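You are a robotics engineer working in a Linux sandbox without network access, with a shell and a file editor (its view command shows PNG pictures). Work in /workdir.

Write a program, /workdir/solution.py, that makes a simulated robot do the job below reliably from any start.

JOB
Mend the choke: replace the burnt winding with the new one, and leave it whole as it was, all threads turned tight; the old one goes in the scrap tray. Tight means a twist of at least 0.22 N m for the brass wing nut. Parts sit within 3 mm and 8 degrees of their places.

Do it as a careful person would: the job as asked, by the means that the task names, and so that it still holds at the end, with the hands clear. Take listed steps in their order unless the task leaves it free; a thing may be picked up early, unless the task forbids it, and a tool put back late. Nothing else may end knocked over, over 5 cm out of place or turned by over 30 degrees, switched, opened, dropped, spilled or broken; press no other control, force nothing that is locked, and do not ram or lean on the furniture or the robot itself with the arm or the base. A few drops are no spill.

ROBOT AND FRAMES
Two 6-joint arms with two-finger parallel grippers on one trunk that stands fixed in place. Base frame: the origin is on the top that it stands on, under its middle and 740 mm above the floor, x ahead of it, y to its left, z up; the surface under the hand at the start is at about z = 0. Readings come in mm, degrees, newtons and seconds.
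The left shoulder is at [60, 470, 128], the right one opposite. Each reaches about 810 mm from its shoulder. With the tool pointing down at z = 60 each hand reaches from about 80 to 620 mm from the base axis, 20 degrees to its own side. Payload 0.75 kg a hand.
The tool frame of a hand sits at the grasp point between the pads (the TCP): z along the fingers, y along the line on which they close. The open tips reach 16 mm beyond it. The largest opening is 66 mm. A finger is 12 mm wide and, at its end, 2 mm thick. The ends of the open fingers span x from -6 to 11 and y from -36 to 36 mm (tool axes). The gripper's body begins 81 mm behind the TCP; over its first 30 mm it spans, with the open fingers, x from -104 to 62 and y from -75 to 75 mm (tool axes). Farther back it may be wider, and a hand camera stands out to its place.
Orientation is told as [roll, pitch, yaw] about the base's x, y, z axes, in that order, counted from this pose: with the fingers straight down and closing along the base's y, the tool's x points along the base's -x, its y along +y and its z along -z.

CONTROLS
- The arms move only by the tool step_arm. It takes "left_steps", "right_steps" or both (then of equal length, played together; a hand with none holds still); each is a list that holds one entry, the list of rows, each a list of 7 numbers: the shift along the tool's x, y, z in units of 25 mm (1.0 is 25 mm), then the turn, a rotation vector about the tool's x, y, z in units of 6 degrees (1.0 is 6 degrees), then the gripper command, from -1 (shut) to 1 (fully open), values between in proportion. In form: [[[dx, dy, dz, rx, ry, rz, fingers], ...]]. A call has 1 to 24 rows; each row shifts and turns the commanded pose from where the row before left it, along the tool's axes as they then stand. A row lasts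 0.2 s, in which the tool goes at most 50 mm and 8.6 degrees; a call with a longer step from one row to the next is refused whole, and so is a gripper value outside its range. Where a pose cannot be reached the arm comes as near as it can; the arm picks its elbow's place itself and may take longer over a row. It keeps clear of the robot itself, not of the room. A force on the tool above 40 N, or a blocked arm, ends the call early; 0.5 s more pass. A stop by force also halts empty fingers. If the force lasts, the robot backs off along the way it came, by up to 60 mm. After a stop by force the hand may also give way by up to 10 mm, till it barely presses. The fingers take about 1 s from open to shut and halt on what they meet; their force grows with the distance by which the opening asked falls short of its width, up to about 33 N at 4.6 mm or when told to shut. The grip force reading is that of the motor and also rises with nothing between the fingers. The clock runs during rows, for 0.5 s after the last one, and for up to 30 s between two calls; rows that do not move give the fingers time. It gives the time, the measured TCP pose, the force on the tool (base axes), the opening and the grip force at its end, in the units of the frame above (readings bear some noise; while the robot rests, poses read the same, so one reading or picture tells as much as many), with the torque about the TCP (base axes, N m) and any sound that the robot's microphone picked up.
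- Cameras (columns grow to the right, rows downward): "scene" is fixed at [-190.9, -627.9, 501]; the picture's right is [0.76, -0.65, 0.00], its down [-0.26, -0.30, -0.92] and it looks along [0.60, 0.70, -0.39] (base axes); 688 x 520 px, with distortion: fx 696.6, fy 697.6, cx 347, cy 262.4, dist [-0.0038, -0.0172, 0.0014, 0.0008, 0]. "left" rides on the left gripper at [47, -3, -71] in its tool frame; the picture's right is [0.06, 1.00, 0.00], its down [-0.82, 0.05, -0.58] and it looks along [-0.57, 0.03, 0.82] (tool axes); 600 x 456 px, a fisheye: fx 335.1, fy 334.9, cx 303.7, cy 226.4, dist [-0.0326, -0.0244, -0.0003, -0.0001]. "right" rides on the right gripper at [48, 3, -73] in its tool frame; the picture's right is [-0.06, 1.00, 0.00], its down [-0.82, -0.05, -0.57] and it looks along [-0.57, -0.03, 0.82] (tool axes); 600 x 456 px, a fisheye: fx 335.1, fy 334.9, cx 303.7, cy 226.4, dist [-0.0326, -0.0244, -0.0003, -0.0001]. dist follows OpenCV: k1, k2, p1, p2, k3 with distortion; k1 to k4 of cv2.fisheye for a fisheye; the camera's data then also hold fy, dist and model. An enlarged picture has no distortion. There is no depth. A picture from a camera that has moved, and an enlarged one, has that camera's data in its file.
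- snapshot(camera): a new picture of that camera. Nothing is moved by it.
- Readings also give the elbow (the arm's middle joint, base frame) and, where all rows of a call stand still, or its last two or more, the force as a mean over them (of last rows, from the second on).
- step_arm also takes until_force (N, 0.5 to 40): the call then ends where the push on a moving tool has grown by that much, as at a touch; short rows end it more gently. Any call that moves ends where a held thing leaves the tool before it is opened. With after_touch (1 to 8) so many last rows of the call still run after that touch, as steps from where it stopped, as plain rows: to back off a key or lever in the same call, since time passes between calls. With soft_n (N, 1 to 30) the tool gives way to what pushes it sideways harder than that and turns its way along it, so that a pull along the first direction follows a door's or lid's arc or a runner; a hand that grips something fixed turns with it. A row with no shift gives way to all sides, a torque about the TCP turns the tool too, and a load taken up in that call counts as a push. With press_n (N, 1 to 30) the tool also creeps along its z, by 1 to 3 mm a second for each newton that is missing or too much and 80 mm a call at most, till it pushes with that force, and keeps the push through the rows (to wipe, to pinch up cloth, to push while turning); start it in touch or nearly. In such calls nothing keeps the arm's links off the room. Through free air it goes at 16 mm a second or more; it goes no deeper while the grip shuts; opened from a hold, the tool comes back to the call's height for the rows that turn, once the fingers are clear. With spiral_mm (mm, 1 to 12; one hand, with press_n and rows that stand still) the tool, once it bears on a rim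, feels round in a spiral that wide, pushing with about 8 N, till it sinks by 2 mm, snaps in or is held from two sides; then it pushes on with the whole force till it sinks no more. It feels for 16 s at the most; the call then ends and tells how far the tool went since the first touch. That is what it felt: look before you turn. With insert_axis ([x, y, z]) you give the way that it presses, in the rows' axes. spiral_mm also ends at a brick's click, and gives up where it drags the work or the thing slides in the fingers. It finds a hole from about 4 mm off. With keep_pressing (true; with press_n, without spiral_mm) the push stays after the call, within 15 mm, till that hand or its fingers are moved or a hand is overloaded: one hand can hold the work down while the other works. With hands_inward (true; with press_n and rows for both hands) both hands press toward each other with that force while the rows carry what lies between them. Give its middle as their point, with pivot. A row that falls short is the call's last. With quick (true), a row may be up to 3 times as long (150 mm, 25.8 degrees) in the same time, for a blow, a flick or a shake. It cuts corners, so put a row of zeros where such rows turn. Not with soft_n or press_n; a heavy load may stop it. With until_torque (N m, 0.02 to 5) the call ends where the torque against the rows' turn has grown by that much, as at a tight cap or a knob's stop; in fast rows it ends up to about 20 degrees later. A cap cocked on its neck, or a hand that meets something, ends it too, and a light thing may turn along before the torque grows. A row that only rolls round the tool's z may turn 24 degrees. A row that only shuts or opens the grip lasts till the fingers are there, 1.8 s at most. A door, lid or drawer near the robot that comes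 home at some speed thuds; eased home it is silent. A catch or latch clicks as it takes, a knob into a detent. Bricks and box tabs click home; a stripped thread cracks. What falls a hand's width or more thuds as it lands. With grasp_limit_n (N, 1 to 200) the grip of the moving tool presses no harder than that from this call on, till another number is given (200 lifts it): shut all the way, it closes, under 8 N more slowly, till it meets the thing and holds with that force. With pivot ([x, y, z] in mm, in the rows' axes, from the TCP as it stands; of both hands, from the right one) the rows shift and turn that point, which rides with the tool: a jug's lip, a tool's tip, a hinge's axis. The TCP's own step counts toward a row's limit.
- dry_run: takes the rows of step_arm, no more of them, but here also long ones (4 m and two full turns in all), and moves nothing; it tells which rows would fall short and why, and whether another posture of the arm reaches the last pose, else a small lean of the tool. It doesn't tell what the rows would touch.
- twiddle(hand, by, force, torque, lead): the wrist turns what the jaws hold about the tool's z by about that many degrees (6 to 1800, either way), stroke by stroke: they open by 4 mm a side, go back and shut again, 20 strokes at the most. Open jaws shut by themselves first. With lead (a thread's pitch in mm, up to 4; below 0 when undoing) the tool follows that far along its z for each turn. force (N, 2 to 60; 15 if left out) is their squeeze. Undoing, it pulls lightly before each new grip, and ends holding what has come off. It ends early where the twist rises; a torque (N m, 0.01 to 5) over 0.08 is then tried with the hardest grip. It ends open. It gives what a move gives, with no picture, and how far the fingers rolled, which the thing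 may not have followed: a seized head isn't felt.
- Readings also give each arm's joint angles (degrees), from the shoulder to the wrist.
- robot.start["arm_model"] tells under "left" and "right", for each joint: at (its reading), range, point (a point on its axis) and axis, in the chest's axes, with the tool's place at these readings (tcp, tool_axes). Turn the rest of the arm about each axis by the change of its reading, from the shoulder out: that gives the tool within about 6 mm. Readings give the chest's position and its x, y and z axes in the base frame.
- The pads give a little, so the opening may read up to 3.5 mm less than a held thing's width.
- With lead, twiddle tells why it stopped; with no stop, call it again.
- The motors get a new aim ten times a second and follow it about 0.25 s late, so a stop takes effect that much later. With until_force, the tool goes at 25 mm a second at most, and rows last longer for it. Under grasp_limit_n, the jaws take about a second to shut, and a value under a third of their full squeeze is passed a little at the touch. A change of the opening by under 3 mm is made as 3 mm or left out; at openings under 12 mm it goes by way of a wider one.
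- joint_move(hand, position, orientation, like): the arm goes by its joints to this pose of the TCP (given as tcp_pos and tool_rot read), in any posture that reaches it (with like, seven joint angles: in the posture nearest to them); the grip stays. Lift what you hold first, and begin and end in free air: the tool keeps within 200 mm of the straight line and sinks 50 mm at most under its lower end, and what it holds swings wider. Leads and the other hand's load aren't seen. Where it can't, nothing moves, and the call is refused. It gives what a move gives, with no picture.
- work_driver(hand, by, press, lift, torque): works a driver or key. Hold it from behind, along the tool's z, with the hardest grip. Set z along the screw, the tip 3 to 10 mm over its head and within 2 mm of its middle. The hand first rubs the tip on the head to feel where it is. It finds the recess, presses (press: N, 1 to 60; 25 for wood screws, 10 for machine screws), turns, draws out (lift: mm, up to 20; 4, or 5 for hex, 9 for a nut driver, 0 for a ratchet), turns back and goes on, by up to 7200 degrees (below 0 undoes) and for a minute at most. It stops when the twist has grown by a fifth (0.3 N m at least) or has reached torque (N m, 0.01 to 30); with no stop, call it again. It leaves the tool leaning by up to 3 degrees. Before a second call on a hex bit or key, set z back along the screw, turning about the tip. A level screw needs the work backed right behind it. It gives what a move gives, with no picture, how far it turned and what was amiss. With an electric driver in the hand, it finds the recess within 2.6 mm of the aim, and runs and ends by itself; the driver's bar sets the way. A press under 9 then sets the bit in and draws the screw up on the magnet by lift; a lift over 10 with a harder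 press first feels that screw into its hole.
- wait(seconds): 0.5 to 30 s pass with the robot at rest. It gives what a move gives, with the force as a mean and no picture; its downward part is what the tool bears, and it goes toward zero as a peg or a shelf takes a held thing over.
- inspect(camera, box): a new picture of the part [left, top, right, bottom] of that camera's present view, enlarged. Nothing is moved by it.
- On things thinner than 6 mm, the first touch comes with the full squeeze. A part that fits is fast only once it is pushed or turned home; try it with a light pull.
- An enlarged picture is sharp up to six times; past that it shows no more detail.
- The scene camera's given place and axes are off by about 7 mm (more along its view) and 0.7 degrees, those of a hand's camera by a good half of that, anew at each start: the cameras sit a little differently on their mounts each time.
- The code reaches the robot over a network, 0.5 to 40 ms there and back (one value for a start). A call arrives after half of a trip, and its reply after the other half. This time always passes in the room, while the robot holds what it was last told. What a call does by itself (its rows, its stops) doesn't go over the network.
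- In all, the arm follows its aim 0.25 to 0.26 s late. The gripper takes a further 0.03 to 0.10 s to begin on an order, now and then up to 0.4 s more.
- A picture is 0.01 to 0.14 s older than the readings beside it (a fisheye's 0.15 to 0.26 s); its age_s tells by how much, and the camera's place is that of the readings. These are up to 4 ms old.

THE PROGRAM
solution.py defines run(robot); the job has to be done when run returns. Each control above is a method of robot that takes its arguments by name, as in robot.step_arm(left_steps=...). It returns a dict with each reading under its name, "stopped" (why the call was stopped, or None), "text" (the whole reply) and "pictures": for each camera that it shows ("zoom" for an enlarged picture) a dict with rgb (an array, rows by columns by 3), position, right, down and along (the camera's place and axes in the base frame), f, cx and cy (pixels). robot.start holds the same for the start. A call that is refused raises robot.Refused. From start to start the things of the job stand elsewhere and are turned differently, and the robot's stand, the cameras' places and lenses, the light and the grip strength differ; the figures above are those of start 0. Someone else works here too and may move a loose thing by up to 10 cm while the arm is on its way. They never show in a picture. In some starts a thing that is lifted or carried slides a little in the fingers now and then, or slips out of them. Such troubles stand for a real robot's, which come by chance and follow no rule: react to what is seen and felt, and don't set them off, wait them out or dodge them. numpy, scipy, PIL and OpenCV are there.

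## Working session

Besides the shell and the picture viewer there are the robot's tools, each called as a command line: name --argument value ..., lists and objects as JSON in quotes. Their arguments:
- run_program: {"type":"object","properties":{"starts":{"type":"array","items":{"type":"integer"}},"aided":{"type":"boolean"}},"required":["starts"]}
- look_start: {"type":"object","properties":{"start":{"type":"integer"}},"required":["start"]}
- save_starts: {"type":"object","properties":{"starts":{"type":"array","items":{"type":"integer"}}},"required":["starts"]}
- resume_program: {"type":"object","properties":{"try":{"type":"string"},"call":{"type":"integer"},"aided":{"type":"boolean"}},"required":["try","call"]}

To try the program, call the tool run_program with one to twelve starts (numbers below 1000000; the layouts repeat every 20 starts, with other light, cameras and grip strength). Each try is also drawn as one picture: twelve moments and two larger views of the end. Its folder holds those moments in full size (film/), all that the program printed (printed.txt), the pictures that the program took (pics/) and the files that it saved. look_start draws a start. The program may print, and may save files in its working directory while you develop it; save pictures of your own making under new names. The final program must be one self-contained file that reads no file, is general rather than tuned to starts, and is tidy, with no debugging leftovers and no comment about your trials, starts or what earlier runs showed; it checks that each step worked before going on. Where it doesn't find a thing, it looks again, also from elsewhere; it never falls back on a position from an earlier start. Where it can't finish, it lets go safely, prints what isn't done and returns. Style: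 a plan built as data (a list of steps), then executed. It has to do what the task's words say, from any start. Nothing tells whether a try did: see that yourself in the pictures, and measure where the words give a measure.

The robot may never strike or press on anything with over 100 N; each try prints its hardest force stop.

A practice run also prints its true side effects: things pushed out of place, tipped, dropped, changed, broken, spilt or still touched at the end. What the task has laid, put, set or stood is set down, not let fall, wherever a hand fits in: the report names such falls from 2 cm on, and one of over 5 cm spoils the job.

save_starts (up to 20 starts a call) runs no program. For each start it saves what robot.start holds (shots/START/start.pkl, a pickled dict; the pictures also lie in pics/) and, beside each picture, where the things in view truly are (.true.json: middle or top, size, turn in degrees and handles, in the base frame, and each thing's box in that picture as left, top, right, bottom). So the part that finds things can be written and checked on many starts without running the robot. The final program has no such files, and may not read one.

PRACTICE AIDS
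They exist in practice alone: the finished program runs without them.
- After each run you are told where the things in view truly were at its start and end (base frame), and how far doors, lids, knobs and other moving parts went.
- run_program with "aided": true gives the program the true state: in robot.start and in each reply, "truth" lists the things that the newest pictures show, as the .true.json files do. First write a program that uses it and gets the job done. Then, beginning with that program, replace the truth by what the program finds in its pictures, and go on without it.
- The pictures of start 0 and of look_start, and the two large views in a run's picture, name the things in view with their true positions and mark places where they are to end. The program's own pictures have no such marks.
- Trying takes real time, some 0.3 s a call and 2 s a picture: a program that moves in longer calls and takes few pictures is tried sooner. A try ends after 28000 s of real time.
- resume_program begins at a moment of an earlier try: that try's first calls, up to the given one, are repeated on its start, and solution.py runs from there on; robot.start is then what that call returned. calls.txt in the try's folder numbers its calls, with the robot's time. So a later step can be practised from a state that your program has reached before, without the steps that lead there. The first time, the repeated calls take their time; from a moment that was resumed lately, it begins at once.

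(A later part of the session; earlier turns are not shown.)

```bash
cd /workdir && cat src/c_vision.py
```

```text
# ---------------------------------------------------------------- pictures

class View:
    """One picture with its lens."""

    def __init__(self, picture):
        self.f = np.array([picture['f'], picture.get('fy', picture['f'])])
        self.c = np.array([picture['cx'], picture['cy']])
        self.bend = picture['dist'] if picture.get('model') == 'fisheye' else None
        axes = np.c_[picture['right'], picture['down'], picture['along']]
        self.told = rigid(pose(picture['position'], axes))
        self.image = cv2.GaussianBlur(picture['rgb'].astype(np.float32), (0, 0), 0.7)
        self.size = np.array(self.image.shape[1::-1])
        self.maps = None

    def stretch(self, angle):
        k, a = self.bend, angle * angle
        return 1 + a * (k[0] + a * (k[1] + a * (k[2] + a * k[3])))

    def project(self, P):
        if self.bend is None:
            return P[..., :2] / np.maximum(P[..., 2:], 1.0) * self.f + self.c
        r = np.hypot(P[..., 0], P[..., 1]) + 1e-9
        angle = np.minimum(np.arctan2(r, P[..., 2]), 1.3)
        return P[..., :2] * (angle * self.stretch(angle) / r)[..., None] * self.f + self.c

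    def inside(self, U):
        ok = ((U > 4) & (U < self.size - 5)).all(-1)
        return ok if self.bend is None else ok & (norm((U - self.c) / self.f, axis=-1) < 0.93)

    def sample(self, U):
        return cv2.remap(self.image, U.astype(np.float32), None, cv2.INTER_LINEAR, borderMode=cv2.BORDER_REPLICATE)

    def tones(self):
        """Sorts the pixels by how their colour differs from the table's."""
        L = np.log(cv2.GaussianBlur(self.image, (0, 0), 1.0) + 6)
        colour = np.dstack([L[..., 0] - L[..., 1], L[..., 1] - L[..., 2], L.mean(2)])
        warm = (colour[..., 0] > 0.1) & (colour[..., 0] < 0.45) & (colour[..., 1] > 0.15) & (colour[..., 2] > 3.9)
        red, yellow, light = (colour - (np.median(colour[warm], 0) if warm.any() else 0)).transpose(2, 0, 1)
        return np.select([light < -1.05, red > 0.27, yellow > 0.17, (red < -0.075) | (yellow < -0.15)],
                         [DARK, RED, BRASS, PALE], WOOD).astype(np.uint8)

    def edge_maps(self):
        """How strong the edges of each of eight directions are near each pixel, from coarse to fine."""
        if self.maps is None:
            image = cv2.GaussianBlur(self.image, (0, 0), 1.0)
            grey = image.mean(2, keepdims=True)
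            image = np.concatenate([grey, 1.4 * (image - grey)], 2)
            gx, gy = cv2.Sobel(image, cv2.CV_32F, 1, 0) / 8, cv2.Sobel(image, cv2.CV_32F, 0, 1) / 8
            xx, xy, yy = (gx * gx).sum(2), (gx * gy).sum(2), (gy * gy).sum(2)
            power, angle = (xx + yy) / (grey[..., 0] + 40) ** 2, np.arctan2(2 * xy, xx - yy)
            layers = [power / (power + FAINT ** 2) * np.maximum(0, np.cos(angle - k * math.pi / 4)) ** 2
                      for k in range(8)]
            self.maps = [np.stack([cv2.GaussianBlur(cv2.dilate(m, np.ones((r, r))), (0, 0), r / 2) for m in layers])
                         for r in (9, 5, 3)]
        return self.maps

    def edges_across(self, U, along, reach):
        """The edges met on a line across each piece: the line's direction, their offsets and strengths."""
        across = np.c_[-along[:, 1], along[:, 0]] / (norm(along, axis=1)[:, None] + 1e-9)
        steps = np.arange(-reach - 2, reach + 3.0)
        grid = (U[:, None, None] + along[:, None, None] * np.linspace(-0.8, 0.8, 5)[:, None, None]
                + across[:, None, None] * steps[:, None])
        profile = self.sample(grid.reshape(len(U), -1, 2)).reshape(len(U), 5, -1, 3).mean(1)
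        slope = (profile[:, 2:] - profile[:, :-2]) / 2
        grey = slope.mean(2, keepdims=True)
        g = np.sqrt(grey[..., 0] ** 2 + 2 * ((slope - grey) ** 2).sum(2))
        a, b, c = g[:, :-2], g[:, 1:-1], g[:, 2:]
        power = (b / (profile[:, 2:-2].mean(2) + 40)) ** 2
        strength = np.where((b >= a) & (b > c), power / (power + FAINT ** 2), 0)
        return across, steps[2:-2] + (strength > 0) * 0.5 * (a - c) / np.minimum(a - 2 * b + c, -1e-6), strength


FAINT = 0.03        # the relative contrast of an edge that counts half


class Fit:
    """Where a shape was seen: its pose, the offset from the guess, the share of its edges that were
    found, the amount of edge in view and the information matrix of the offset."""

    def __init__(self, T, offset, score=0.0, amount=0.0, information=np.zeros((6, 6))):
        self.T, self.offset, self.score, self.amount, self.information = rigid(T), offset, score, amount, information


class Sight:
    """Pictures from one place of a camera, the wide one first.  `blinds` lists what may hide a shape,
    as (shape, pose, margin)."""

    def __init__(self, view, camera):
        self.views, self.camera = [view], camera

    def pixels(self, view, P):
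        return view.project(apply(inv(self.camera), P))

    def visible(self, shape, T, P, blinds):
        eye = apply(inv(T), self.camera[:3, 3])
        P = P + (eye - P) * (0.8 / norm(eye - P, axis=1))[:, None]
        ok = ~shape.hides(eye, P, -0.05)
        for other, at, margin in blinds:
            M = inv(at) @ T
            ok[ok] = ~other.hides(apply(M, eye), apply(M, P[ok]), margin)
        return ok

    def pieces(self, view, shape, T, blinds, length=10.0):
        """The visible edges cut into pieces of so many pixels: their middles, half lengths and weights."""
        eye, E = apply(inv(T), self.camera[:3, 3]), shape.edges
        one, two = [((eye - E[:, :3]) * E[:, k:k + 3]).sum(1) > 0 for k in (6, 9)]
        E = E[(one != two) | (one & (E[:, 12] > 0))]
        A, run = E[:, :3], E[:, 3:6] - E[:, :3]
        ray = A + run / 2 - eye
        seen = norm(np.cross(run, ray), axis=1) / (ray * ray).sum(1) * view.f[0]
        count = np.clip(np.round(seen / length), 1, 120).astype(int)
        i = np.repeat(np.arange(len(E)), count)
        k = np.arange(len(i)) - np.repeat(np.cumsum(count) - count, count)
        H = run[i] / count[i, None] / 2
        P, W = A[i] + H * (2 * k[:, None] + 1), E[i, 13] * np.minimum(1, (seen / count)[i] / length)
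        ok = view.inside(self.pixels(view, apply(T, P))) & (W > 0.03)
        ok[ok] = self.visible(shape, T, P[ok], blinds)
        return P[ok], H[ok], W[ok]

    def search(self, view, shape, guess, pivot, doubt, blinds, seed=0):
        """The likely offset (about the pivot, of covariance `doubt`) at which most edges agree."""
        P, H, W = self.pieces(view, shape, guess, blinds, 12.0)
        if len(P) < 4:
            return np.zeros(6)
        rng = np.random.default_rng(seed)
        if len(P) > 200:
            k = rng.choice(len(P), 200, replace=False, p=W / W.sum())
            P, H, W = P[k], H[k], np.ones(200)
        along = self.pixels(view, apply(guess, P + H)) - self.pixels(view, apply(guess, P))
        direction = np.round(np.arctan2(along[:, 0], -along[:, 1]) / np.pi * 8).astype(int) % 8
        Q, M, root = apply(inv(pivot) @ guess, P), inv(self.camera) @ pivot, np.linalg.cholesky(doubt)
        Z = np.vstack([np.zeros(6), rng.normal(size=(2500, 6)) * 1.2])
        for scale, step in ((0, 0.3), (0, 0.15), (1, 0.1), (1, 0.05), (2, 0.03), (2, 0)):
            D = Z @ root.T
            U = view.project(Q @ (M[:3, :3] @ turn(D[:, 3:])).transpose(0, 2, 1) + apply(M, D[:, :3])[:, None])
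            U = U.round().astype(int).clip(0, view.size - 1)
            score = view.edge_maps()[scale][direction, U[..., 1], U[..., 0]] @ W / W.sum() - 0.004 * (Z * Z).sum(1)
            best = Z[np.argsort(-score)[:30]]
            Z = np.vstack([best, np.repeat(best, 20, 0) + rng.normal(size=(600, 6)) * step])
        return root @ best[0]

    def refine(self, views, shape, guess, pivot, doubt, blinds, offset=np.zeros(6), widths=(4, 2.5, 1.5, 1)):
        """Draws the shape's edges onto the pictures' edges, looking ever nearer to them."""
        M, prior = inv(pivot) @ guess, np.linalg.inv(doubt)
        for width in widths:
            T, found = pivot @ twist(offset) @ M, []
            nudged = [pivot @ twist(offset + e) @ M for e in np.eye(6) * 0.01]
            for view in views:
                P, H, W = self.pieces(view, shape, T, blinds)
                if len(P) > 2:
                    U = self.pixels(view, apply(T, P))
                    along = self.pixels(view, apply(T, P + H)) - U
                    across, at, strength = view.edges_across(U, along, int(2.5 * width + 2))
                    J = [((self.pixels(view, apply(N, P)) - U) * across).sum(1) / 0.01 for N in nudged]
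                    found.append((np.array(J).T, at, strength, W))
            if not found:
                return Fit(guess, np.zeros(6))
            J, at, strength, W = map(np.concatenate, zip(*found))
            step = np.zeros(6)
            for _ in range(5):
                belief = strength * np.exp(-0.5 * ((at - (J @ step)[:, None]) / width) ** 2)
                total = belief.sum(1)
                weighted = J.T * (W * total / (total + 0.15) / width ** 2)
                information = weighted @ J
                step = np.linalg.solve(information + prior,
                                       weighted @ ((belief * at).sum(1) / (total + 1e-9)) - prior @ offset)
            offset = offset + step
        score = W @ (strength * np.exp(-0.5 * ((at - (J @ step)[:, None]) / 1.3) ** 2)).max(1) / W.sum()
        return Fit(pivot @ twist(offset) @ M, offset, score, W.sum(), information)

    def fit(self, shape, guess, pivot, doubt, blinds=(), searches=1):
        """The best of the fits that start from the guess itself and from some searches round it."""
        fits = []
        for k in range(searches + 1):
            start = self.search(self.views[0], shape, guess, pivot, doubt, blinds, k) if k else np.zeros(6)
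            fit = self.refine(self.views[:1], shape, guess, pivot, doubt, blinds, start)
            if len(self.views) > 1:
                fit = self.refine(self.views, shape, guess, pivot, doubt, blinds, fit.offset, (4, 2.5, 1.5, 1.2))
            fits.append(fit)
        return max(fits, key=lambda f: f.score - 0.002 * f.offset @ np.linalg.solve(doubt, f.offset))

    def tones_at(self, tones, P):
        U = self.pixels(self.views[0], P)
        V = U.round().astype(int).clip(0, self.views[0].size - 1)
        return np.where(self.views[0].inside(U), tones[V[..., 1], V[..., 0]], HIDDEN)

    def unexplained(self, blinds):
        """The picture's tones, with all that is known blotted out."""
        view = self.views[0]
        tones = view.tones()
        for shape, T, _ in blinds:
            for solid in shape.solids:
                U = self.pixels(view, apply(T, np.vstack([solid.corners, solid.skin])))
                outline = cv2.convexHull(U.astype(np.int32))
                cv2.fillConvexPoly(tones, outline, HIDDEN)
                cv2.polylines(tones, [outline], True, HIDDEN, 5)
        return tones

    def hunt(self, shape, rests, tones, count=4):
        """Likely poses, judged by the tones, of a shape that lies anywhere on the table in one of the rests."""
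        step = min(8, shape.radius / 4)
        places = table_grid(np.arange(110, 620, step), np.arange(-440, 441, step))
        places = places[self.tones_at(tones, places + [0, 0, shape.middle[2]]) & np.bitwise_or.reduce(shape.tones) > 0]
        near, found = table_grid(*[np.linspace(-1.6, 1.6, 31) * (shape.radius + 8)] * 2), []
        for rest in rests if len(places) else ():
            eye = apply(inv(rest), self.camera[:3, 3] - np.median(places, 0))
            front = np.flatnonzero(self.visible(shape, pose(np.median(places, 0)) @ rest, shape.points, ()))
            front = front[::len(front) // 80 + 1]
            ring = near[shape.hides(eye, apply(inv(rest), near), 12) & ~shape.hides(eye, apply(inv(rest), near), 3)]
            seen = self.tones_at(tones, places[:, None] + apply(rest, shape.points[front]))
            around = self.tones_at(tones, places[:, None] + ring[::len(ring) // 50 + 1])
            score = ((seen & shape.tones[front] > 0) * 1.0 - (seen == WOOD)).mean(1) + 0.5 * (around == WOOD).mean(1)
            found += [(score[k], pose(places[k]) @ rest) for k in np.argsort(-score)[:60] if score[k] > 0.45]
        best = []
        for _, T in sorted(found, key=lambda f: -f[0]):
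            if len(best) < count and all(norm(gap(T, B)[:3]) > shape.radius / 2 or norm(gap(T, B)[3:]) > 20 for B in best):
                best.append(T)
        return best

    def find(self, shape, rests, blinds, height=2.0, tilt=0.7):
        """The pose of a shape that lies anywhere in view, or None; so unsure are its height and tilt."""
        tones, fits = self.unexplained(blinds), []
        for T in self.hunt(shape, rests, tones):
            reach = min(10, shape.radius / 3)
            for scale in (1, 0.7, 0.4):
                doubt = spread(reach, reach, height, tilt, tilt, 0.01 if shape is BUSH else 9) * scale ** 2
                fit = self.fit(shape, T, pose(apply(T, shape.middle)), doubt, blinds, 2)
                T = fit.T
            front = self.visible(shape, T, shape.points, ())
            seen = self.tones_at(tones, apply(T, shape.points[front]))
            in_view, right = (seen != HIDDEN).mean(), (seen & shape.tones[front] > 0).mean()
            note('    candidate', fit.score, fit.amount, in_view, right / (in_view + 1e-6), T[:3, 3], yaw_of(T))
            if fit.score > 0.6 and in_view > (0.4 if fit.amount > 150 else 0.6) and right > 0.55 * in_view:
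                fits.append(fit)
                if fit.score > 0.68 and fit.amount > 150:
                    break
        return max(fits, key=lambda f: f.score).T if fits else None


def table_grid(xs, ys):
    x, y = np.meshgrid(xs, ys)
    return np.c_[x.ravel(), y.ravel(), np.zeros(x.size)]
```

```bash
cd /workdir && cat src/d_arm.py src/e_plan.py
```

```text
# ---------------------------------------------------------------- the arms

JOINTS = [0, 1, 3, 4, 5, 6]             # the third of the seven readings belongs to no joint
ROW = np.array([25, 25, 25, 6, 6, 6.0])
OPEN = 66.0
HUB = pose([300, 0, 100])               # the point about which small errors of pose are reckoned


class Chain:
    """An arm's kinematics as its motors tell them."""

    def __init__(self, model, chest):
        self.zero = np.array(model['at'])[JOINTS]
        self.points = np.array(model['point'])[JOINTS] + chest
        self.axes = np.array(model['axis'])[JOINTS]
        self.axes /= norm(self.axes, axis=1)[:, None]
        self.tool = rigid(pose(np.array(model['tcp']) + chest, np.array(model['tool_axes']).T))
        self.low, self.high = np.array(model['range'])[JOINTS].T + [[2], [-2]]
        self.low[2] = 11.0              # keep the elbow bent

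    def forward(self, q):
        """The tool's pose and its Jacobian."""
        R, t, axes, points = np.eye(3), np.zeros(3), [], []
        for step, axis, point in zip(turn(self.axes * (q - self.zero)[:, None]), self.axes, self.points):
            axes.append(R @ axis)
            points.append(R @ point + t)
            R, t = R @ step, t + R @ (point - step @ point)
        T = pose(t, R) @ self.tool
        return T, np.vstack([np.radians(np.cross(axes, T[:3, 3] - np.array(points)).T), np.array(axes).T])

    def inverse(self, T, q):
        """The joint angles near q that put the tool at T, or None."""
        for _ in range(40):
            now, J = self.forward(q)
            step = np.linalg.solve(J, gap(T, now))
            q = q + step * min(1.0, 25 / (abs(step).max() + 1e-9))
            q[2] = max(q[2], 4.0)
            if abs(step).max() < 1e-3:
                q[5] = (q[5] + 180) % 360 - 180
                return q if (q >= self.low).all() and (q <= self.high).all() else None
        return None


class Errors:
    """A Kalman filter on how both tools truly stand against the readings.  Its state: the shift of the
    robot against the choke, and for each arm its joints' offsets, its foot's shift and its tool's shift."""

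    def __init__(self):
        arm = [1.2, 1.2, 1.0, 3.0, 2.5, 3.0] + [3, 3, 5, 1.2, 0.8, 0.4] + [0.3, 0.3, 0.3, 0.2, 0.2, 0.2]
        self.x, self.P = np.zeros(42), spread(15, 15, 1, 0.1, 0.1, 4, *arm, *arm)

    def terms(self, arm):
        joints, foot, tool = self.x[6 + 18 * arm:24 + 18 * arm].reshape(3, 6)
        return HUB @ twist(self.x[:6] + foot) @ inv(HUB), joints, twist(tool)

    def sensitivity(self, arm, T, J):
        H, S = np.zeros((6, 42)), lever(T[:3, 3] - HUB[:3, 3])
        H[:, :6] = S
        H[:, 6 + 18 * arm:24 + 18 * arm] = np.hstack([J, S, np.kron(np.eye(2), T[:3, :3])])
        return H

    def loosen(self, arm, T, mm, degrees):
        S, foot = lever(HUB[:3, 3] - T[:3, 3]), slice(12 + 18 * arm, 18 + 18 * arm)
        self.P[foot, foot] += S @ spread(mm, mm, 1.5 * mm, degrees, degrees, degrees) @ S.T

    def update(self, H, miss, noise):
        gain = self.P @ H.T @ np.linalg.inv(H @ self.P @ H.T + noise)
        self.x, self.P = self.x + gain @ miss, self.P - gain @ H @ self.P


class Hand:
    """One arm.  Each joint stands still until its command leads it by more than a friction band, and it
    sags: so a move leads the joints by that band and ends with the command back in the band's middle."""

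    BAND = np.array([0.12, 1.0, 0.37, 0.14, 0.17, 0.13])
    SAG = np.array([0, 0.23, 0.04, 0, 0, 0])            # degrees for each mm that a degree lifts the tool
    SAG_PER_KG = np.array([0, 0.25, 0.1, 0.1, 0.1, 0])
    SAG_DOUBT = np.array([0.3, 1, 0.8, 0.4, 0.6, 0.3])

    def __init__(self, robot, name, errors):
        self.robot, self.name, self.errors = robot, name, errors
        self.index, self.side = (0, 1) if name == 'left' else (1, -1)
        self.chain = Chain(robot.start['arm_model'][name], np.array(robot.start['chest position']))
        self.band, self.bias = self.BAND, np.array([0, 0.65, 0, 0, 0, 0])
        self.unsure = spread(0.5, 0.5, 0.5, 0.1, 0.1, 0.1, *(0.2 * self.SAG_DOUBT), *(0.1 * self.BAND + 0.02))
        self.load, self.grip, self.part, self.resting = 0.0, 1.0, None, False
        self.mount, self.seen_from = None, None
        self.read(robot.start)
        self.command = self.chain.forward(self.q - [0, 0.75, 0, 0, 0, 0])[0]

    def read(self, reply):
        name = self.name
        self.told = pose(reply[name + '_tcp_pos'],
                         Rotation.from_euler('xyz', reply[name + '_tool_rot'], degrees=True).as_matrix() @ DOWN)
        q = np.array(reply[name + '_joint angles'])[JOINTS]
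        T, J = self.chain.forward(q)
        w = np.array([10, 10, 10, 20, 20, 20.0])
        self.q = q + np.linalg.lstsq(np.vstack([J * w[:, None], 25 * np.eye(6)]),
                                     np.r_[w * gap(self.told, T), np.zeros(6)], rcond=None)[0]
        self.opening = reply[name + '_gripper_width']
        self.torque = np.array(reply[name + '_wrist_torque'])
        self.reply = reply

    def tool(self, q=None):
        """Where the tool truly is."""
        foot, joints, tool = self.errors.terms(self.index)
        return foot @ self.chain.forward((self.q if q is None else q) + joints)[0] @ tool

    def solve(self, T, near=None):
        """The readings at which the tool truly is at T, or None."""
        foot, joints, tool = self.errors.terms(self.index)
        q = self.chain.inverse(inv(foot) @ T @ inv(tool), (self.q if near is None else near) + joints)
        if q is None or (q - joints < self.chain.low).any() or (q - joints > self.chain.high).any():
            return None
        return q - joints

    def posture(self, T):
        q = self.solve(T)
        if q is None:
            raise Again(f'the {self.name} hand cannot reach its place')
        return q

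    def slack(self, q):
        """By how much the command has to differ from q for the joints to rest there without strain."""
        stretch = min(1.2, 1 / math.sin(math.radians(min(q[2], 90))) - 1) * np.array([0, 0, 0.6, 0, -0.35, 0])
        return self.bias + stretch + (self.SAG + self.load * self.SAG_PER_KG) * self.chain.forward(q)[1][2]

    def send(self, rows, **options):
        """Plays the rows; tells why they were stopped, or None."""
        for i in range(0, len(rows), 24):
            part = [[float(v) for v in row] for row in rows[i:i + 24]]
            self.read(self.robot.step_arm(**{self.name + '_steps': [part]}, **options))
            if self.reply['stopped']:
                S = lever(HUB[:3, 3] - self.told[:3, 3])
                self.command = self.told
                self.unsure[:6, :6] += S @ spread(1.5, 1.5, 2.5, 0.4, 0.4, 1.2) @ S.T
                return self.reply['stopped']
            for row in part:
                self.command = self.command @ twist(row[:6] * ROW)
        return None

    def rows(self, commands):
        """The rows that take the command through these joint angles."""
        rows, last = [], self.command
        for q in commands:
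            goal = self.chain.forward(q)[0]
            step = inv(last) @ goal
            count = math.ceil(max(norm(step[:3, 3]) / 48, norm(rotation_vector(step[:3, :3])) / 8.4, 0.1))
            for left in range(count, 0, -1):
                step = inv(last) @ goal
                d = np.r_[step[:3, 3], rotation_vector(step[:3, :3])] / left
                rows.append([*(d / ROW), self.grip])
                last = last @ twist(d)
        return rows

    def line(self, start, goal, speed):
        """Joint angles along the straight line between two postures, with a gentle start and end."""
        A, B = self.chain.forward(start)[0], self.chain.forward(goal)[0]
        effort = max(norm(gap(A, B)[:3]) / speed, abs(goal - start)[[0, 3, 5]].max() / 6.5)
        pace = np.r_[0.3, 0.7, np.ones(math.ceil(effort - 2)), 0.6, 0.3, 0.1] if effort > 2 else np.ones(math.ceil(effort * 1.5 + 1e-9))
        path = []
        for f in np.cumsum(pace)[:-1] / pace.sum():
            q = start + f * (goal - start)
            R = self.chain.forward(q)[0][:3, :3]
            axis = A[:3, 2] + f * (B[:3, 2] - A[:3, 2])
            R = turn(np.degrees(np.cross(R[:, 2], axis / norm(axis)))) @ R
            exact = self.chain.inverse(pose(A[:3, 3] + f * (B[:3, 3] - A[:3, 3]), R), q)
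            path.append(q if exact is None else exact)
        return path + [goal]

    def drive(self, goals, speed=25.0, free=True):
        """Goes straight from posture to posture.  In free air it learns the bands from where it stops."""
        start, path = self.q, [self.q]
        for goal in goals:
            path += self.line(path[-1], goal, speed)
        goal, way, commands = path[-1], np.zeros(6), []
        for before, q in zip(path, path[1:]):
            way = np.where(abs(q - before) > 0.004, np.sign(q - before), way)
            way[abs(np.array(path) - start).max(0) < 0.035] = 0
            commands.append(q + self.slack(q) + way * self.band)
        stopped = self.send(self.rows(commands + [commands[-1]] * 2 + [goal + self.slack(goal)]))
        if stopped:
            raise Again(f'the {self.name} hand was stopped')
        if free and way.any():
            self.learn(start, goal, way)

    def learn(self, start, goal, way):
        """Shares a move's miss out between the command's offset, the joints' sag and their bands."""
        (T, J), moved = self.chain.forward(goal), way != 0
        K, travel = np.linalg.inv(J), norm(gap(T, self.chain.forward(start)[0])[:3])
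        short = goal - self.q
        short += 0.5 * way * np.minimum(abs(short), 0.2 * self.band + 0.03) * ((self.q - start) * way < 0.02)
        self.unsure[6:, 6:] += spread(*(self.SAG_DOUBT * min(0.2, 0.03 + 0.002 * travel)), *(0.015 * self.BAND))
        H = np.hstack([-K @ lever(T[:3, 3] - HUB[:3, 3]), np.eye(6), np.diag(way)])[moved]
        noise = K @ spread(0.35, 0.35, 0.35, 0.06, 0.06, 0.06) @ K.T + np.eye(6) * min(0.25, 0.05 + 0.003 * travel) ** 2
        gain = self.unsure @ H.T @ np.linalg.inv(H @ self.unsure @ H.T + noise[moved][:, moved])
        offset, bias, band = (gain @ short[moved].clip(-2.5, 2.5)).reshape(3, 6)
        self.command = HUB @ twist(offset) @ inv(HUB) @ self.command
        self.bias, self.band = self.bias + bias, (self.band + band).clip(0.6 * self.BAND, 1.5 * self.BAND)
        self.unsure -= gain @ H @ self.unsure

    def settle(self, T, tolerance=0.4, speed=12.0, free=True, tries=6):
        """Goes to T in a straight line and corrects till the readings agree; tells whether they do."""
        goal = self.posture(T)
        height = 2.5 * tolerance + (1.0 if goal[2] < 45 else 0.0)
        for attempt in range(tries + 1):
            miss = gap(self.tool(), T)
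            if norm(miss[:2]) < tolerance and abs(miss[2]) < height and norm(miss[3:]) < 0.2 + 0.5 * tolerance:
                return True
            if attempt < tries:
                self.drive([goal], speed, free)
        return False

    def fingers(self, opening):
        grip = min(1.0, opening / OPEN * 2 - 1)
        if grip != self.grip or abs(self.opening - opening) > 2:
            self.grip = grip
            self.send([[0] * 6 + [grip]] * 2)

    def relax(self):
        """Takes the strain off the joints where they stand."""
        self.send(self.rows([self.q + self.slack(self.q)] * 2))

    def roll(self, by, opening, pace=22.5, **options):
        """Sets the fingers, then turns the last joint alone."""
        self.grip = opening / OPEN * 2 - 1
        count = math.ceil(abs(by) / pace + 1e-9)
        still = [0] * 6 + [self.grip]
        return self.send([still] + [[0, 0, 0, 0, 0, by / count / 6, self.grip]] * count + [still] * 2, **options)

    def look(self):
        view = View(self.robot.snapshot(camera=self.name)['pictures'][self.name])
        if self.mount is None:
            self.mount = inv(self.told) @ view.told
        return Sight(view, self.tool() @ self.mount)

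    def zoom(self, sight, point, size):
        """Adds an enlarged picture of what lies within size / 2 of the point."""
        wide = sight.views[0]
        side = int(np.clip(size / norm(point - sight.camera[:3, 3]) * wide.f[0], 100, 330))
        corner = np.clip(sight.pixels(wide, point) - side / 2, 0, wide.size - side).astype(int).tolist()
        reply = self.robot.inspect(camera=self.name, box=corner + [corner[0] + side, corner[1] + side])
        sight.views.append(View(reply['pictures']['zoom']))

    def blind(self):
        return gripper_shape(round(self.opening)), self.tool(), 1.2

    def find_mount(self):
        """Finds how the camera truly sits, from the outline of the open fingers; tells whether it did."""
        sight, tool = self.look(), self.tool()
        self.zoom(sight, tool[:3, 3], 80)
        outline = gripper_shape(self.opening)
        bare = Shape([prism(rectangle(1, 1), 900, 901, 0)], [outline.edges])
        fit = sight.fit(bare, tool, pose(sight.camera[:3, 3]), spread(4, 4, 4, 0.3, 0.3, 0.3), searches=3)
        note('mount', fit.score, fit.offset)
        if fit.score > 0.7:
            self.mount = inv(fit.T) @ sight.camera
        return fit.score > 0.7


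# ---------------------------------------------------------------- parts and ways

def grips(height, yaws, offset=2.5):
    """Poses of the tool in a part's frame, with the finger tips so high above its underside."""
    return [pose([0, 0, height + 16], turn([0, 0, yaw]) @ DOWN) @ pose([-offset, 0, 0]) for yaw in yaws]


WING_GRIPS, HUB_GRIPS = grips(3.5, (90, 270), 0), grips(2.5, (0, 180), 0)     # only the second bears much twist


class Part:
    """A loose thing: where it belongs on the choke, how high its underside must be to be free of it,
    how it is gripped and how wide it is there."""

    def __init__(self, name, shape, seat=None, free_z=0.0, grips=(), width=0.0, kg=0.0):
        self.name, self.shape, self.seat, self.free_z = name, shape, seat, free_z
        self.grips, self.width, self.kg = grips, width, kg
        self.T, self.seated, self.lost, self.hand, self.held = None, False, True, None, None
        self.undone = 0.0

    def where(self):
        return self.hand.tool() @ self.held if self.hand else self.T

    def opening(self):
        return min(OPEN, self.width + 16)


def make_parts():
    across, middle = grips(32, (0, 180)), pose([0, 0, WINDING_Z])
    parts = [Part('tray', TRAY),
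             Part('new winding', NEW_WINDING, middle, LEG_TOP, across, 48, 0.2),
             Part('burnt winding', BURNT_WINDING, middle, LEG_TOP, across, 48, 0.2),
             Part('yoke', YOKE, pose([0, 0, LEG_TOP]), PIN_TOP, grips(7, (0, 180)), 24, 0.5),
             Part('bar', BAR, pose([0, 0, BAR_Z]), STUD_TOP, grips(2, (0, 180)), 20, 0.25)]
    for side, x in (('left', -STUD_X), ('right', STUD_X)):
        parts += [Part(side + ' bush', BUSH, pose([x, 0, BUSH_Z]), STUD_TOP, grips(2.5, (0, 90, 180, 270)), 16),
                  Part(side + ' nut', NUT, pose([x, 0, NUT_Z]), STUD_TOP, WING_GRIPS, 33.4)]
    return {part.name: part for part in parts}


class Ground:
    """The heights of what stands on the table."""

    CELL, CORNER, SIZE = 2.0, np.array([-100, -600]), np.array([500, 600])

    def __init__(self, things):
        top = np.zeros(self.SIZE[::-1], np.float32)
        solids = [apply(T, solid.corners) for shape, T in things for solid in shape.solids]
        for P in sorted(solids, key=lambda P: P[:, 2].max()):
            cv2.fillConvexPoly(top, cv2.convexHull(self.cells(P)), float(P[:, 2].max()))
        self.maps = {0: top}

    def cells(self, P):
        return ((P[..., :2] - self.CORNER) / self.CELL).round().clip(0, self.SIZE - 1).astype(np.int32)

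    def height(self, P, margin):
        if margin not in self.maps:
            disc = cv2.getStructuringElement(cv2.MORPH_ELLIPSE, (2 * int(margin / self.CELL) + 1,) * 2)
            self.maps[margin] = cv2.dilate(self.maps[0], disc)
        cells = self.cells(P)
        return self.maps[margin][cells[..., 1], cells[..., 0]]

    def lack(self, P, margin):
        """By how much the points would have to rise to be clear of all within the margin."""
        return (self.height(P, margin) - P[..., 2]).max(-1)

    def admits(self, tool, opening, margin):
        """Whether the gripper has room there, its body with that margin."""
        P = hand_points(opening)
        tips = P[:, 2] > -25
        return self.lack(apply(tool, P[tips]), 2) < 1.5 and self.lack(apply(tool, P[~tips]), margin) < -6


@lru_cache(None)
def hand_points(opening):
    return np.vstack([gripper_shape(round(opening)).points, HOUSING.points])


def route(hand, start, goal, ground, body, floor=0.0):
    """Postures that lead from start to goal in an arch over what stands between, or None."""
    poses = [hand.tool(q) for q in [start] + hand.line(start, goal, 15)]
    lifts = [max(0.0, ground.lack(apply(T, body), 14) + 11, floor + 16 - T[2, 3]) for T in poses]
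    run = np.cumsum([0] + [norm(gap(A, B) * [1, 1, 0, 1, 1, 1]) + 1e-3 for A, B in zip(poses, poses[1:])])
    height = np.array([T[2, 3] for T in poses]) + lifts
    corners = [0]
    while corners[-1] < len(poses) - 1:
        i = corners[-1]
        slope = (height[i + 1:] - height[i]) / (run[i + 1:] - run[i])
        corners.append(i + 1 + np.flatnonzero((slope.max() - slope) * (run[i + 1:] - run[i]) < 3)[-1])
    way = [hand.solve(raised(poses[i], lifts[i]), goal) for i in corners if lifts[i] > 3 or 0 < i < corners[-1]]
    if any(q is None for q in way):
        return route(hand, start, goal, ground, body) if floor else None
    return way + [goal]
```

```bash
cd /workdir && sed -n 1,300p src/f_job.py
```

```text
# ---------------------------------------------------------------- knowing where things are

UPRIGHT = [pose(yaw=yaw) for yaw in range(-180, 0, 15)]


class Bench:
    """The two hands and what they know of the table.  The choke anchors all places."""

    def __init__(self, robot):
        self.errors = Errors()
        self.hands = [Hand(robot, name, self.errors) for name in ('left', 'right')]
        self.parts = make_parts()
        self.choke = None

    def things(self, *but):
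        things = [(p.shape, p.where()) for p in self.parts.values() if not p.lost and p not in but]
        return things if self.choke is None or CORE in but else things + [(CORE, self.choke)]

    def blinds(self, hand, *but):
        return [hand.blind()] + [(shape, T, 0.0) for shape, T in self.things(*but)]

    def doubt(self, hand):
        """How the hand's pose depends on the filter's state, and how unsure it is."""
        H = self.errors.sensitivity(hand.index, hand.tool(), hand.chain.forward(hand.q)[1])
        return H, H @ self.errors.P @ H.T + spread(0.5, 0.5, 0.5, 0.2, 0.2, 0.3)

    def correct(self, hand, sight, seen, noise):
        """Takes in that the choke was seen at this pose."""
        T = hand.tool()
        self.errors.update(self.doubt(hand)[0], gap(self.choke @ inv(seen) @ T, T), noise)
        sight.camera = hand.tool() @ hand.mount

    def locate(self, hand, sight, searches=1):
        """Corrects the hand's place by the choke in its pictures; tells whether the choke was seen."""
        T = hand.tool()
        moved = 0 if hand.seen_from is None else norm(gap(T, hand.seen_from) * [1, 1, 1, 2, 2, 2])
        self.errors.loosen(hand.index, T, 0.3 + min(1.0, moved / 150), 0.06 + min(0.2, moved / 800))
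        hand.seen_from = T
        fit = sight.fit(CORE, self.choke, pose(T[:3, 3]), self.doubt(hand)[1], self.blinds(hand, CORE), searches)
        note('  locate', fit.score, fit.amount, fit.offset)
        if fit.score < 0.52 + max(0, 40 - fit.amount) / 100 or fit.amount < 15:
            return False
        noise = np.linalg.inv(fit.information + np.eye(6) * 1e-4) + spread(0.1, 0.1, 0.1, 0.08, 0.08, 0.08)
        self.correct(hand, sight, fit.T, noise)
        return True

    def find_choke(self, hand, sight):
        """Seeks the choke in the whole picture: it may be new to us, or have been moved."""
        first = self.choke is None
        if first:
            aboard = {p: p.seat for p in self.parts.values() if p.seat is not None and p.shape is not NEW_WINDING}
        else:
            aboard = {p: inv(self.choke) @ p.T for p in self.parts.values() if p.seated and not p.hand}
        whole = Shape(CORE.solids + [Solid(apply(T, solid.corners), solid.weight, solid.tone)
                                     for p, T in aboard.items() for solid in p.shape.solids])
        seen = sight.find(whole, UPRIGHT, self.blinds(hand, CORE, *aboard), 10, 3)
        if seen is None:
            return False
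        if seen[:3, 0] @ ([0, -1, 0] if first else self.choke[:3, 0]) < 0:
            seen = seen @ pose(yaw=180)
        miss = None if first else gap(self.choke @ inv(seen) @ hand.tool(), hand.tool())
        if first or miss @ np.linalg.solve(self.doubt(hand)[1] + spread(1, 1, 2, 0.5, 0.5, 0.5), miss) > 25:
            self.choke = flat(seen)
            self.errors.P[:6, :6] += spread(1.5, 1.5, 0, 0, 0, 0.5)
            for part, T in aboard.items():
                part.T, part.seated, part.lost = self.choke @ T, True, False
            note('choke at', self.choke[:3, 3], yaw_of(self.choke))
        self.correct(hand, sight, seen, spread(2, 2, 2, 0.6, 0.6, 0.6))
        return self.locate(hand, sight, 2)

    def find_part(self, hand, sight, part):
        """Seeks a lost part on the table and at its seat, and makes sure of it in an enlarged picture."""
        blinds = self.blinds(hand, part)
        lying = sight.find(part.shape, UPRIGHT[:1] if part.shape is BUSH else UPRIGHT, blinds)
        guesses = [] if lying is None else [[lying, lying @ pose(yaw=90)] if part.width > 40 else [lying]]
        if part.T is not None and part.seat is not None and norm(gap(part.T, self.choke @ part.seat)[:2]) < 30:
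            guesses.append([self.choke @ part.seat @ pose([0, 0, (THREAD_Z - NUT_Z) * (part.shape is NUT)], yaw=yaw)
                            for yaw in (range(0, 180, 15) if part.shape is NUT else [0])])
        for poses in guesses:
            close = Sight(sight.views[0], sight.camera)
            hand.zoom(close, apply(poses[0], part.shape.middle), 25 + 2 * part.shape.radius)
            fits = [close.fit(part.shape, T, T, spread(2, 2, 2, 0.7, 0.7, 0.01 if part.shape is BUSH else 5), blinds)
                    for T in poses]
            fit = max(fits, key=lambda f: f.score)
            note('  found', part.name, np.array([f.score for f in fits]), fit.amount, sight=close, job=self, hand=hand, part=part, fit=fit)
            if fit.score > 0.6 and fit.amount > 8:
                part.T, part.seated, part.lost = fit.T, fit.T[2, 3] > 15, False
                return

    def measure(self, hand, sight, part):
        T = part.where()
        if part.shape is BUSH:
            shift, tilt = (2, 3) if part.hand else (1, 0.6) if part.seated else (3, 0.6)
            pivot, doubt = T, spread(shift, shift, 1.2, tilt, tilt, 0.01)
        elif part.hand:
            pivot, doubt = hand.tool() @ pose([0, 0, 10]), spread(1.5, 0.6, 1.5, 1.2, 4, 1.2)
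        elif part.seated and part.shape is NUT:
            T = pose([*(self.choke @ part.seat)[:2, 3], T[2, 3]], yaw=yaw_of(T))
            pivot, doubt = T, spread(0.2, 0.2, 1.2, 0.3, 0.3, 9)
        elif part.seated:
            pivot, doubt = T, spread(0.8, 0.8, 1.2, 0.7, 0.7, 1)
        else:
            pivot, doubt = T, spread(3, 3, 1.5, 0.6, 0.6, 5)
        blinds = self.blinds(hand, part)
        fit = sight.fit(part.shape, T, pivot, doubt, blinds, 2)
        if fit.score < 0.6:
            wide = sight.fit(part.shape, T, pivot, doubt * 9, blinds, 4)
            fit = wide if wide.score > fit.score + 0.1 else fit
        note('  see', part.name, fit.score, fit.amount, fit.offset, sight=sight, job=self, hand=hand, part=part, fit=fit)
        if fit.score < 0.42 or fit.amount < 8:
            part.lost = not part.hand
            raise Again(f'the {part.name} is not seen at its place')
        part.T = fit.T
        if part.hand:
            part.held = inv(hand.tool()) @ fit.T

    def observe(self, hand, part, close=True, at_choke=False):
        """Looks at the choke and at a part, and corrects what is known of the hand and the part."""
        if hand.part and not self.holds(hand):
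            raise Again(f'the {part.name} has slipped out')
        sight = hand.look()
        if close:
            point = apply(part.where(), part.shape.middle)
            if part.shape.radius > 50:
                point = point - hand.tool()[:3, 0] * (part.shape.radius - 25)
            hand.zoom(sight, point, min(100, 40 + 2 * part.shape.radius))
        if not self.locate(hand, sight) and (at_choke or part.seated and not part.hand) and not self.locate(hand, sight, 4):
            raise Again('the choke is not seen at its place')
        self.measure(hand, sight, part)
        return sight

    def holds(self, hand):
        """Whether the fingers are still shut on their part; if not, it is lost."""
        part = hand.part
        if hand.opening < min(part.width - 6, 0.6 * part.width):
            self.let_go(part, False)
            part.lost = True
        return not part.lost

    def let_go(self, part, seated):
        hand = part.hand
        hand.load = 0.0
        hand.relax()
        part.T, part.seated, part.hand, hand.part = part.where(), seated, None, None
        hand.fingers(part.opening())

    # ---- going about

    def body(self, hand, opening=None, part=None, held=None):
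        points = hand_points(round(hand.opening if opening is None else opening))
        return points if part is None else np.vstack([points, apply(held, part.shape.points)])

    def travel(self, hand, tool):
        """Takes the hand, with what it holds, over everything to that pose."""
        for other in self.hands:
            if other is not hand:
                self.rest(other)
        hand.resting = False
        self.fly(hand, tool)

    def fly(self, hand, tool):
        part = hand.part
        body = self.body(hand, None, part, part and part.held)
        way = route(hand, hand.q, hand.posture(tool), Ground(self.things(part)), body, 0 if part else 55)
        if way is None:
            raise Again(f'the {hand.name} hand finds no way')
        hand.drive(way, 18 if part else 28)

    def rest(self, hand):
        if not hand.resting:
            self.fly(hand, pose([260, 330 * hand.side, 240], DOWN))
            hand.resting = True

    def lookout(self, hand, point, swing, back, z):
        """The pose, or the nearest one within easy reach, from which the hand looks at a point from so
        far back; with no swing it looks away from its shoulder."""
        shoulder = hand.chain.points[1][:2]
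        out = point[:2] - shoulder
        yaw = math.degrees(math.atan2(out[1], out[0])) + swing * hand.side
        out = out - back * turn([0, 0, yaw])[:2, 0]
        return pose([*(shoulder + out * np.clip(norm(out), 230, 500) / norm(out)), z], turn([0, 0, yaw]) @ DOWN)

    def scan(self, hand, tool, seek=True):
        """Looks from this pose for the choke and for what is lost; tells whether the choke was seen."""
        if hand.solve(tool) is None:
            return False
        self.travel(hand, tool)
        sight = hand.look()
        seen = self.choke is not None and self.locate(hand, sight, 3) or self.find_choke(hand, sight)
        for part in self.parts.values():
            if part.lost and seek:
                self.find_part(hand, sight, part)
        return seen

    def sweep(self, near, seek):
        """Scans the table, beginning near this point; yields after each look whether it showed the choke."""
        points = sorted(table_grid((220, 330, 440, 550), (-330, -165, 0, 165, 330)), key=lambda p: norm(p - near))
        for k, point in enumerate([near, near] + points):
            hands = [h for h in self.hands if h.part] or self.hands
            hand = min(hands, key=lambda h: norm(h.chain.points[1] - point))
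            yield self.scan(hand, self.lookout(hand, point, 40 * (k % 2), 60, 215), seek)

    def look_round(self):
        """Makes sure of the choke's place, then finds whatever is lost."""
        if not any(self.sweep(HUB[:3, 3] if self.choke is None else self.choke[:3, 3], False)):
            raise Failed('the choke is not to be seen')
        for part in self.parts.values():
            if part.lost and all(part.lost for _ in self.sweep((self.choke if part.T is None else part.T)[:3, 3], True)):
                raise Failed(f'the {part.name} is not to be seen')


# ---------------------------------------------------------------- the job

TIGHT = 0.5         # N m as the wrist reads it: the 0.22 asked for, the joint's friction and a margin
PLAY = 22.0         # so far the fingers slide round a tight nut's hub till they meet its wings


class Job(Bench):
    def over(self, part, T, seated, height=14):
        """The part's pose just clear above T."""
        return raised(T, part.free_z + 5 - T[2, 3] if seated else height)

    def hover(self, part, T, grip):
        """The tool's pose with its tips just above the part."""
        tool = T @ grip
        return raised(tool, apply(T, part.shape.points)[:, 2].max() + 16 + 11 - tool[2, 3])

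    def choose(self, part, source, goal, ground):
        """The best hand and grip to take a part from one (pose, seated) to another, or None."""
        options = []
        choices = [(part.hand, inv(part.held))] if part.hand and source is None else \
            [(hand, grip) for hand in self.hands for grip in part.grips]
        for hand, grip in choices:
            ends = [end for end in (source, goal) if end]
            postures = [hand.solve(tool) for T, seated in ends
                        for tool in (self.over(part, T, seated, 48) @ grip, self.hover(part, T, grip), T @ grip)]
            if any(q is None for q in postures) or not all(ground.admits(T @ grip, part.opening(), 8) for T, _ in ends):
                continue
            if goal[0][2, 3] < 1 and (postures[-1][2] < 48 or not ground.admits(goal[0] @ grip, part.opening(), 22)):
                continue
            first, last = postures[0] if source else hand.q, postures[-3]
            if route(hand, first, last, ground, self.body(hand, part.width, part, inv(grip))) is None:
                continue
            Q = np.array(postures)
            cost = abs(first[5] - last[5]) + abs(Q[:, 5]).max() + 4 * max(0, 45 - Q[:, 2].min())
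            options.append((cost, hand, grip))
        return min(options, key=lambda o: o[0])[1:] if options else None

    def spots(self, part, ground, shared=False):
        """Free places on the table for a part, the nearest first; `shared` ones lie between the arms."""
        places, near, found = table_grid(np.arange(190, 521, 15), np.arange(-330, 331, 15)), part.where(), []
        for yaw in (0, 180, 90, -90):
            R = turn([0, 0, yaw_of(near) + yaw])
            P = places[:, None] + part.shape.points[::3] @ R.T
            free = (ground.height(P, 44).max(1) == 0) & (P[..., 0].min(1) > 150)
            reach = np.min([norm((places - hand.chain.points[1])[:, :2], axis=1) for hand in self.hands], 0)
            cost = norm(places - near[:3, 3], axis=1) + abs(yaw) / 3 + 3 * np.maximum(0, reach - 490)
            cost += (abs(P[..., 1]).min(1) < 70) * (places[:, 0] < 300) * (-200 if shared else 200)
            found += [(c, pose(p, R)) for c, p in zip(cost[free], places[free])]
        return [T for _, T in sorted(found, key=lambda f: f[0])]

    def grasp(self, hand, part, tool, tolerance):
        if not hand.settle(tool, tolerance, tries=5) and not hand.settle(tool, 0.9, tries=10):
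            raise Again(f'the {hand.name} hand does not come to rest at the {part.name}')
        hand.fingers(0)
        note('  shut', hand.opening)

    def pick(self, part, hand, grip):
        hand.fingers(part.opening())
        self.travel(hand, self.hover(part, part.T, grip))
        for _ in range(3):
            self.observe(hand, part)
            miss = gap(hand.tool(), self.hover(part, part.T, grip))
            if norm(miss[:2]) < 2 and abs(miss[5]) < 3:
                break
            hand.settle(self.hover(part, part.T, grip), 1.0)
        hand.settle(part.T @ grip, 1.0)
        self.observe(hand, part)
        self.grasp(hand, part, part.T @ grip, 0.5)
        if not -5.5 < hand.opening - part.width < 2:
            hand.fingers(part.opening())
            raise Again(f'the fingers missed the {part.name}')
        hand.part, part.hand, part.held = part, hand, inv(hand.tool()) @ part.T

    def lift(self, part):
        """Lifts a part straight up till it is seen to be free."""
        hand, start = part.hand, part.where()
        hand.load = part.kg
        for _ in range(3):
            goal, grip = self.over(part, start, part.seated), inv(part.held)
            hand.drive([hand.posture(goal @ grip)], 6, False)
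            hand.settle(goal @ grip, 1.5, 6, False, 3)
            self.observe(hand, part)
            if not part.seated or part.T[2, 3] > part.free_z + 0.5:
                part.seated = False
                return
            if part.T[2, 3] < start[2, 3] + 2:
                break
        self.lower(part, start, start[2, 3])
        self.release(part, True)
```

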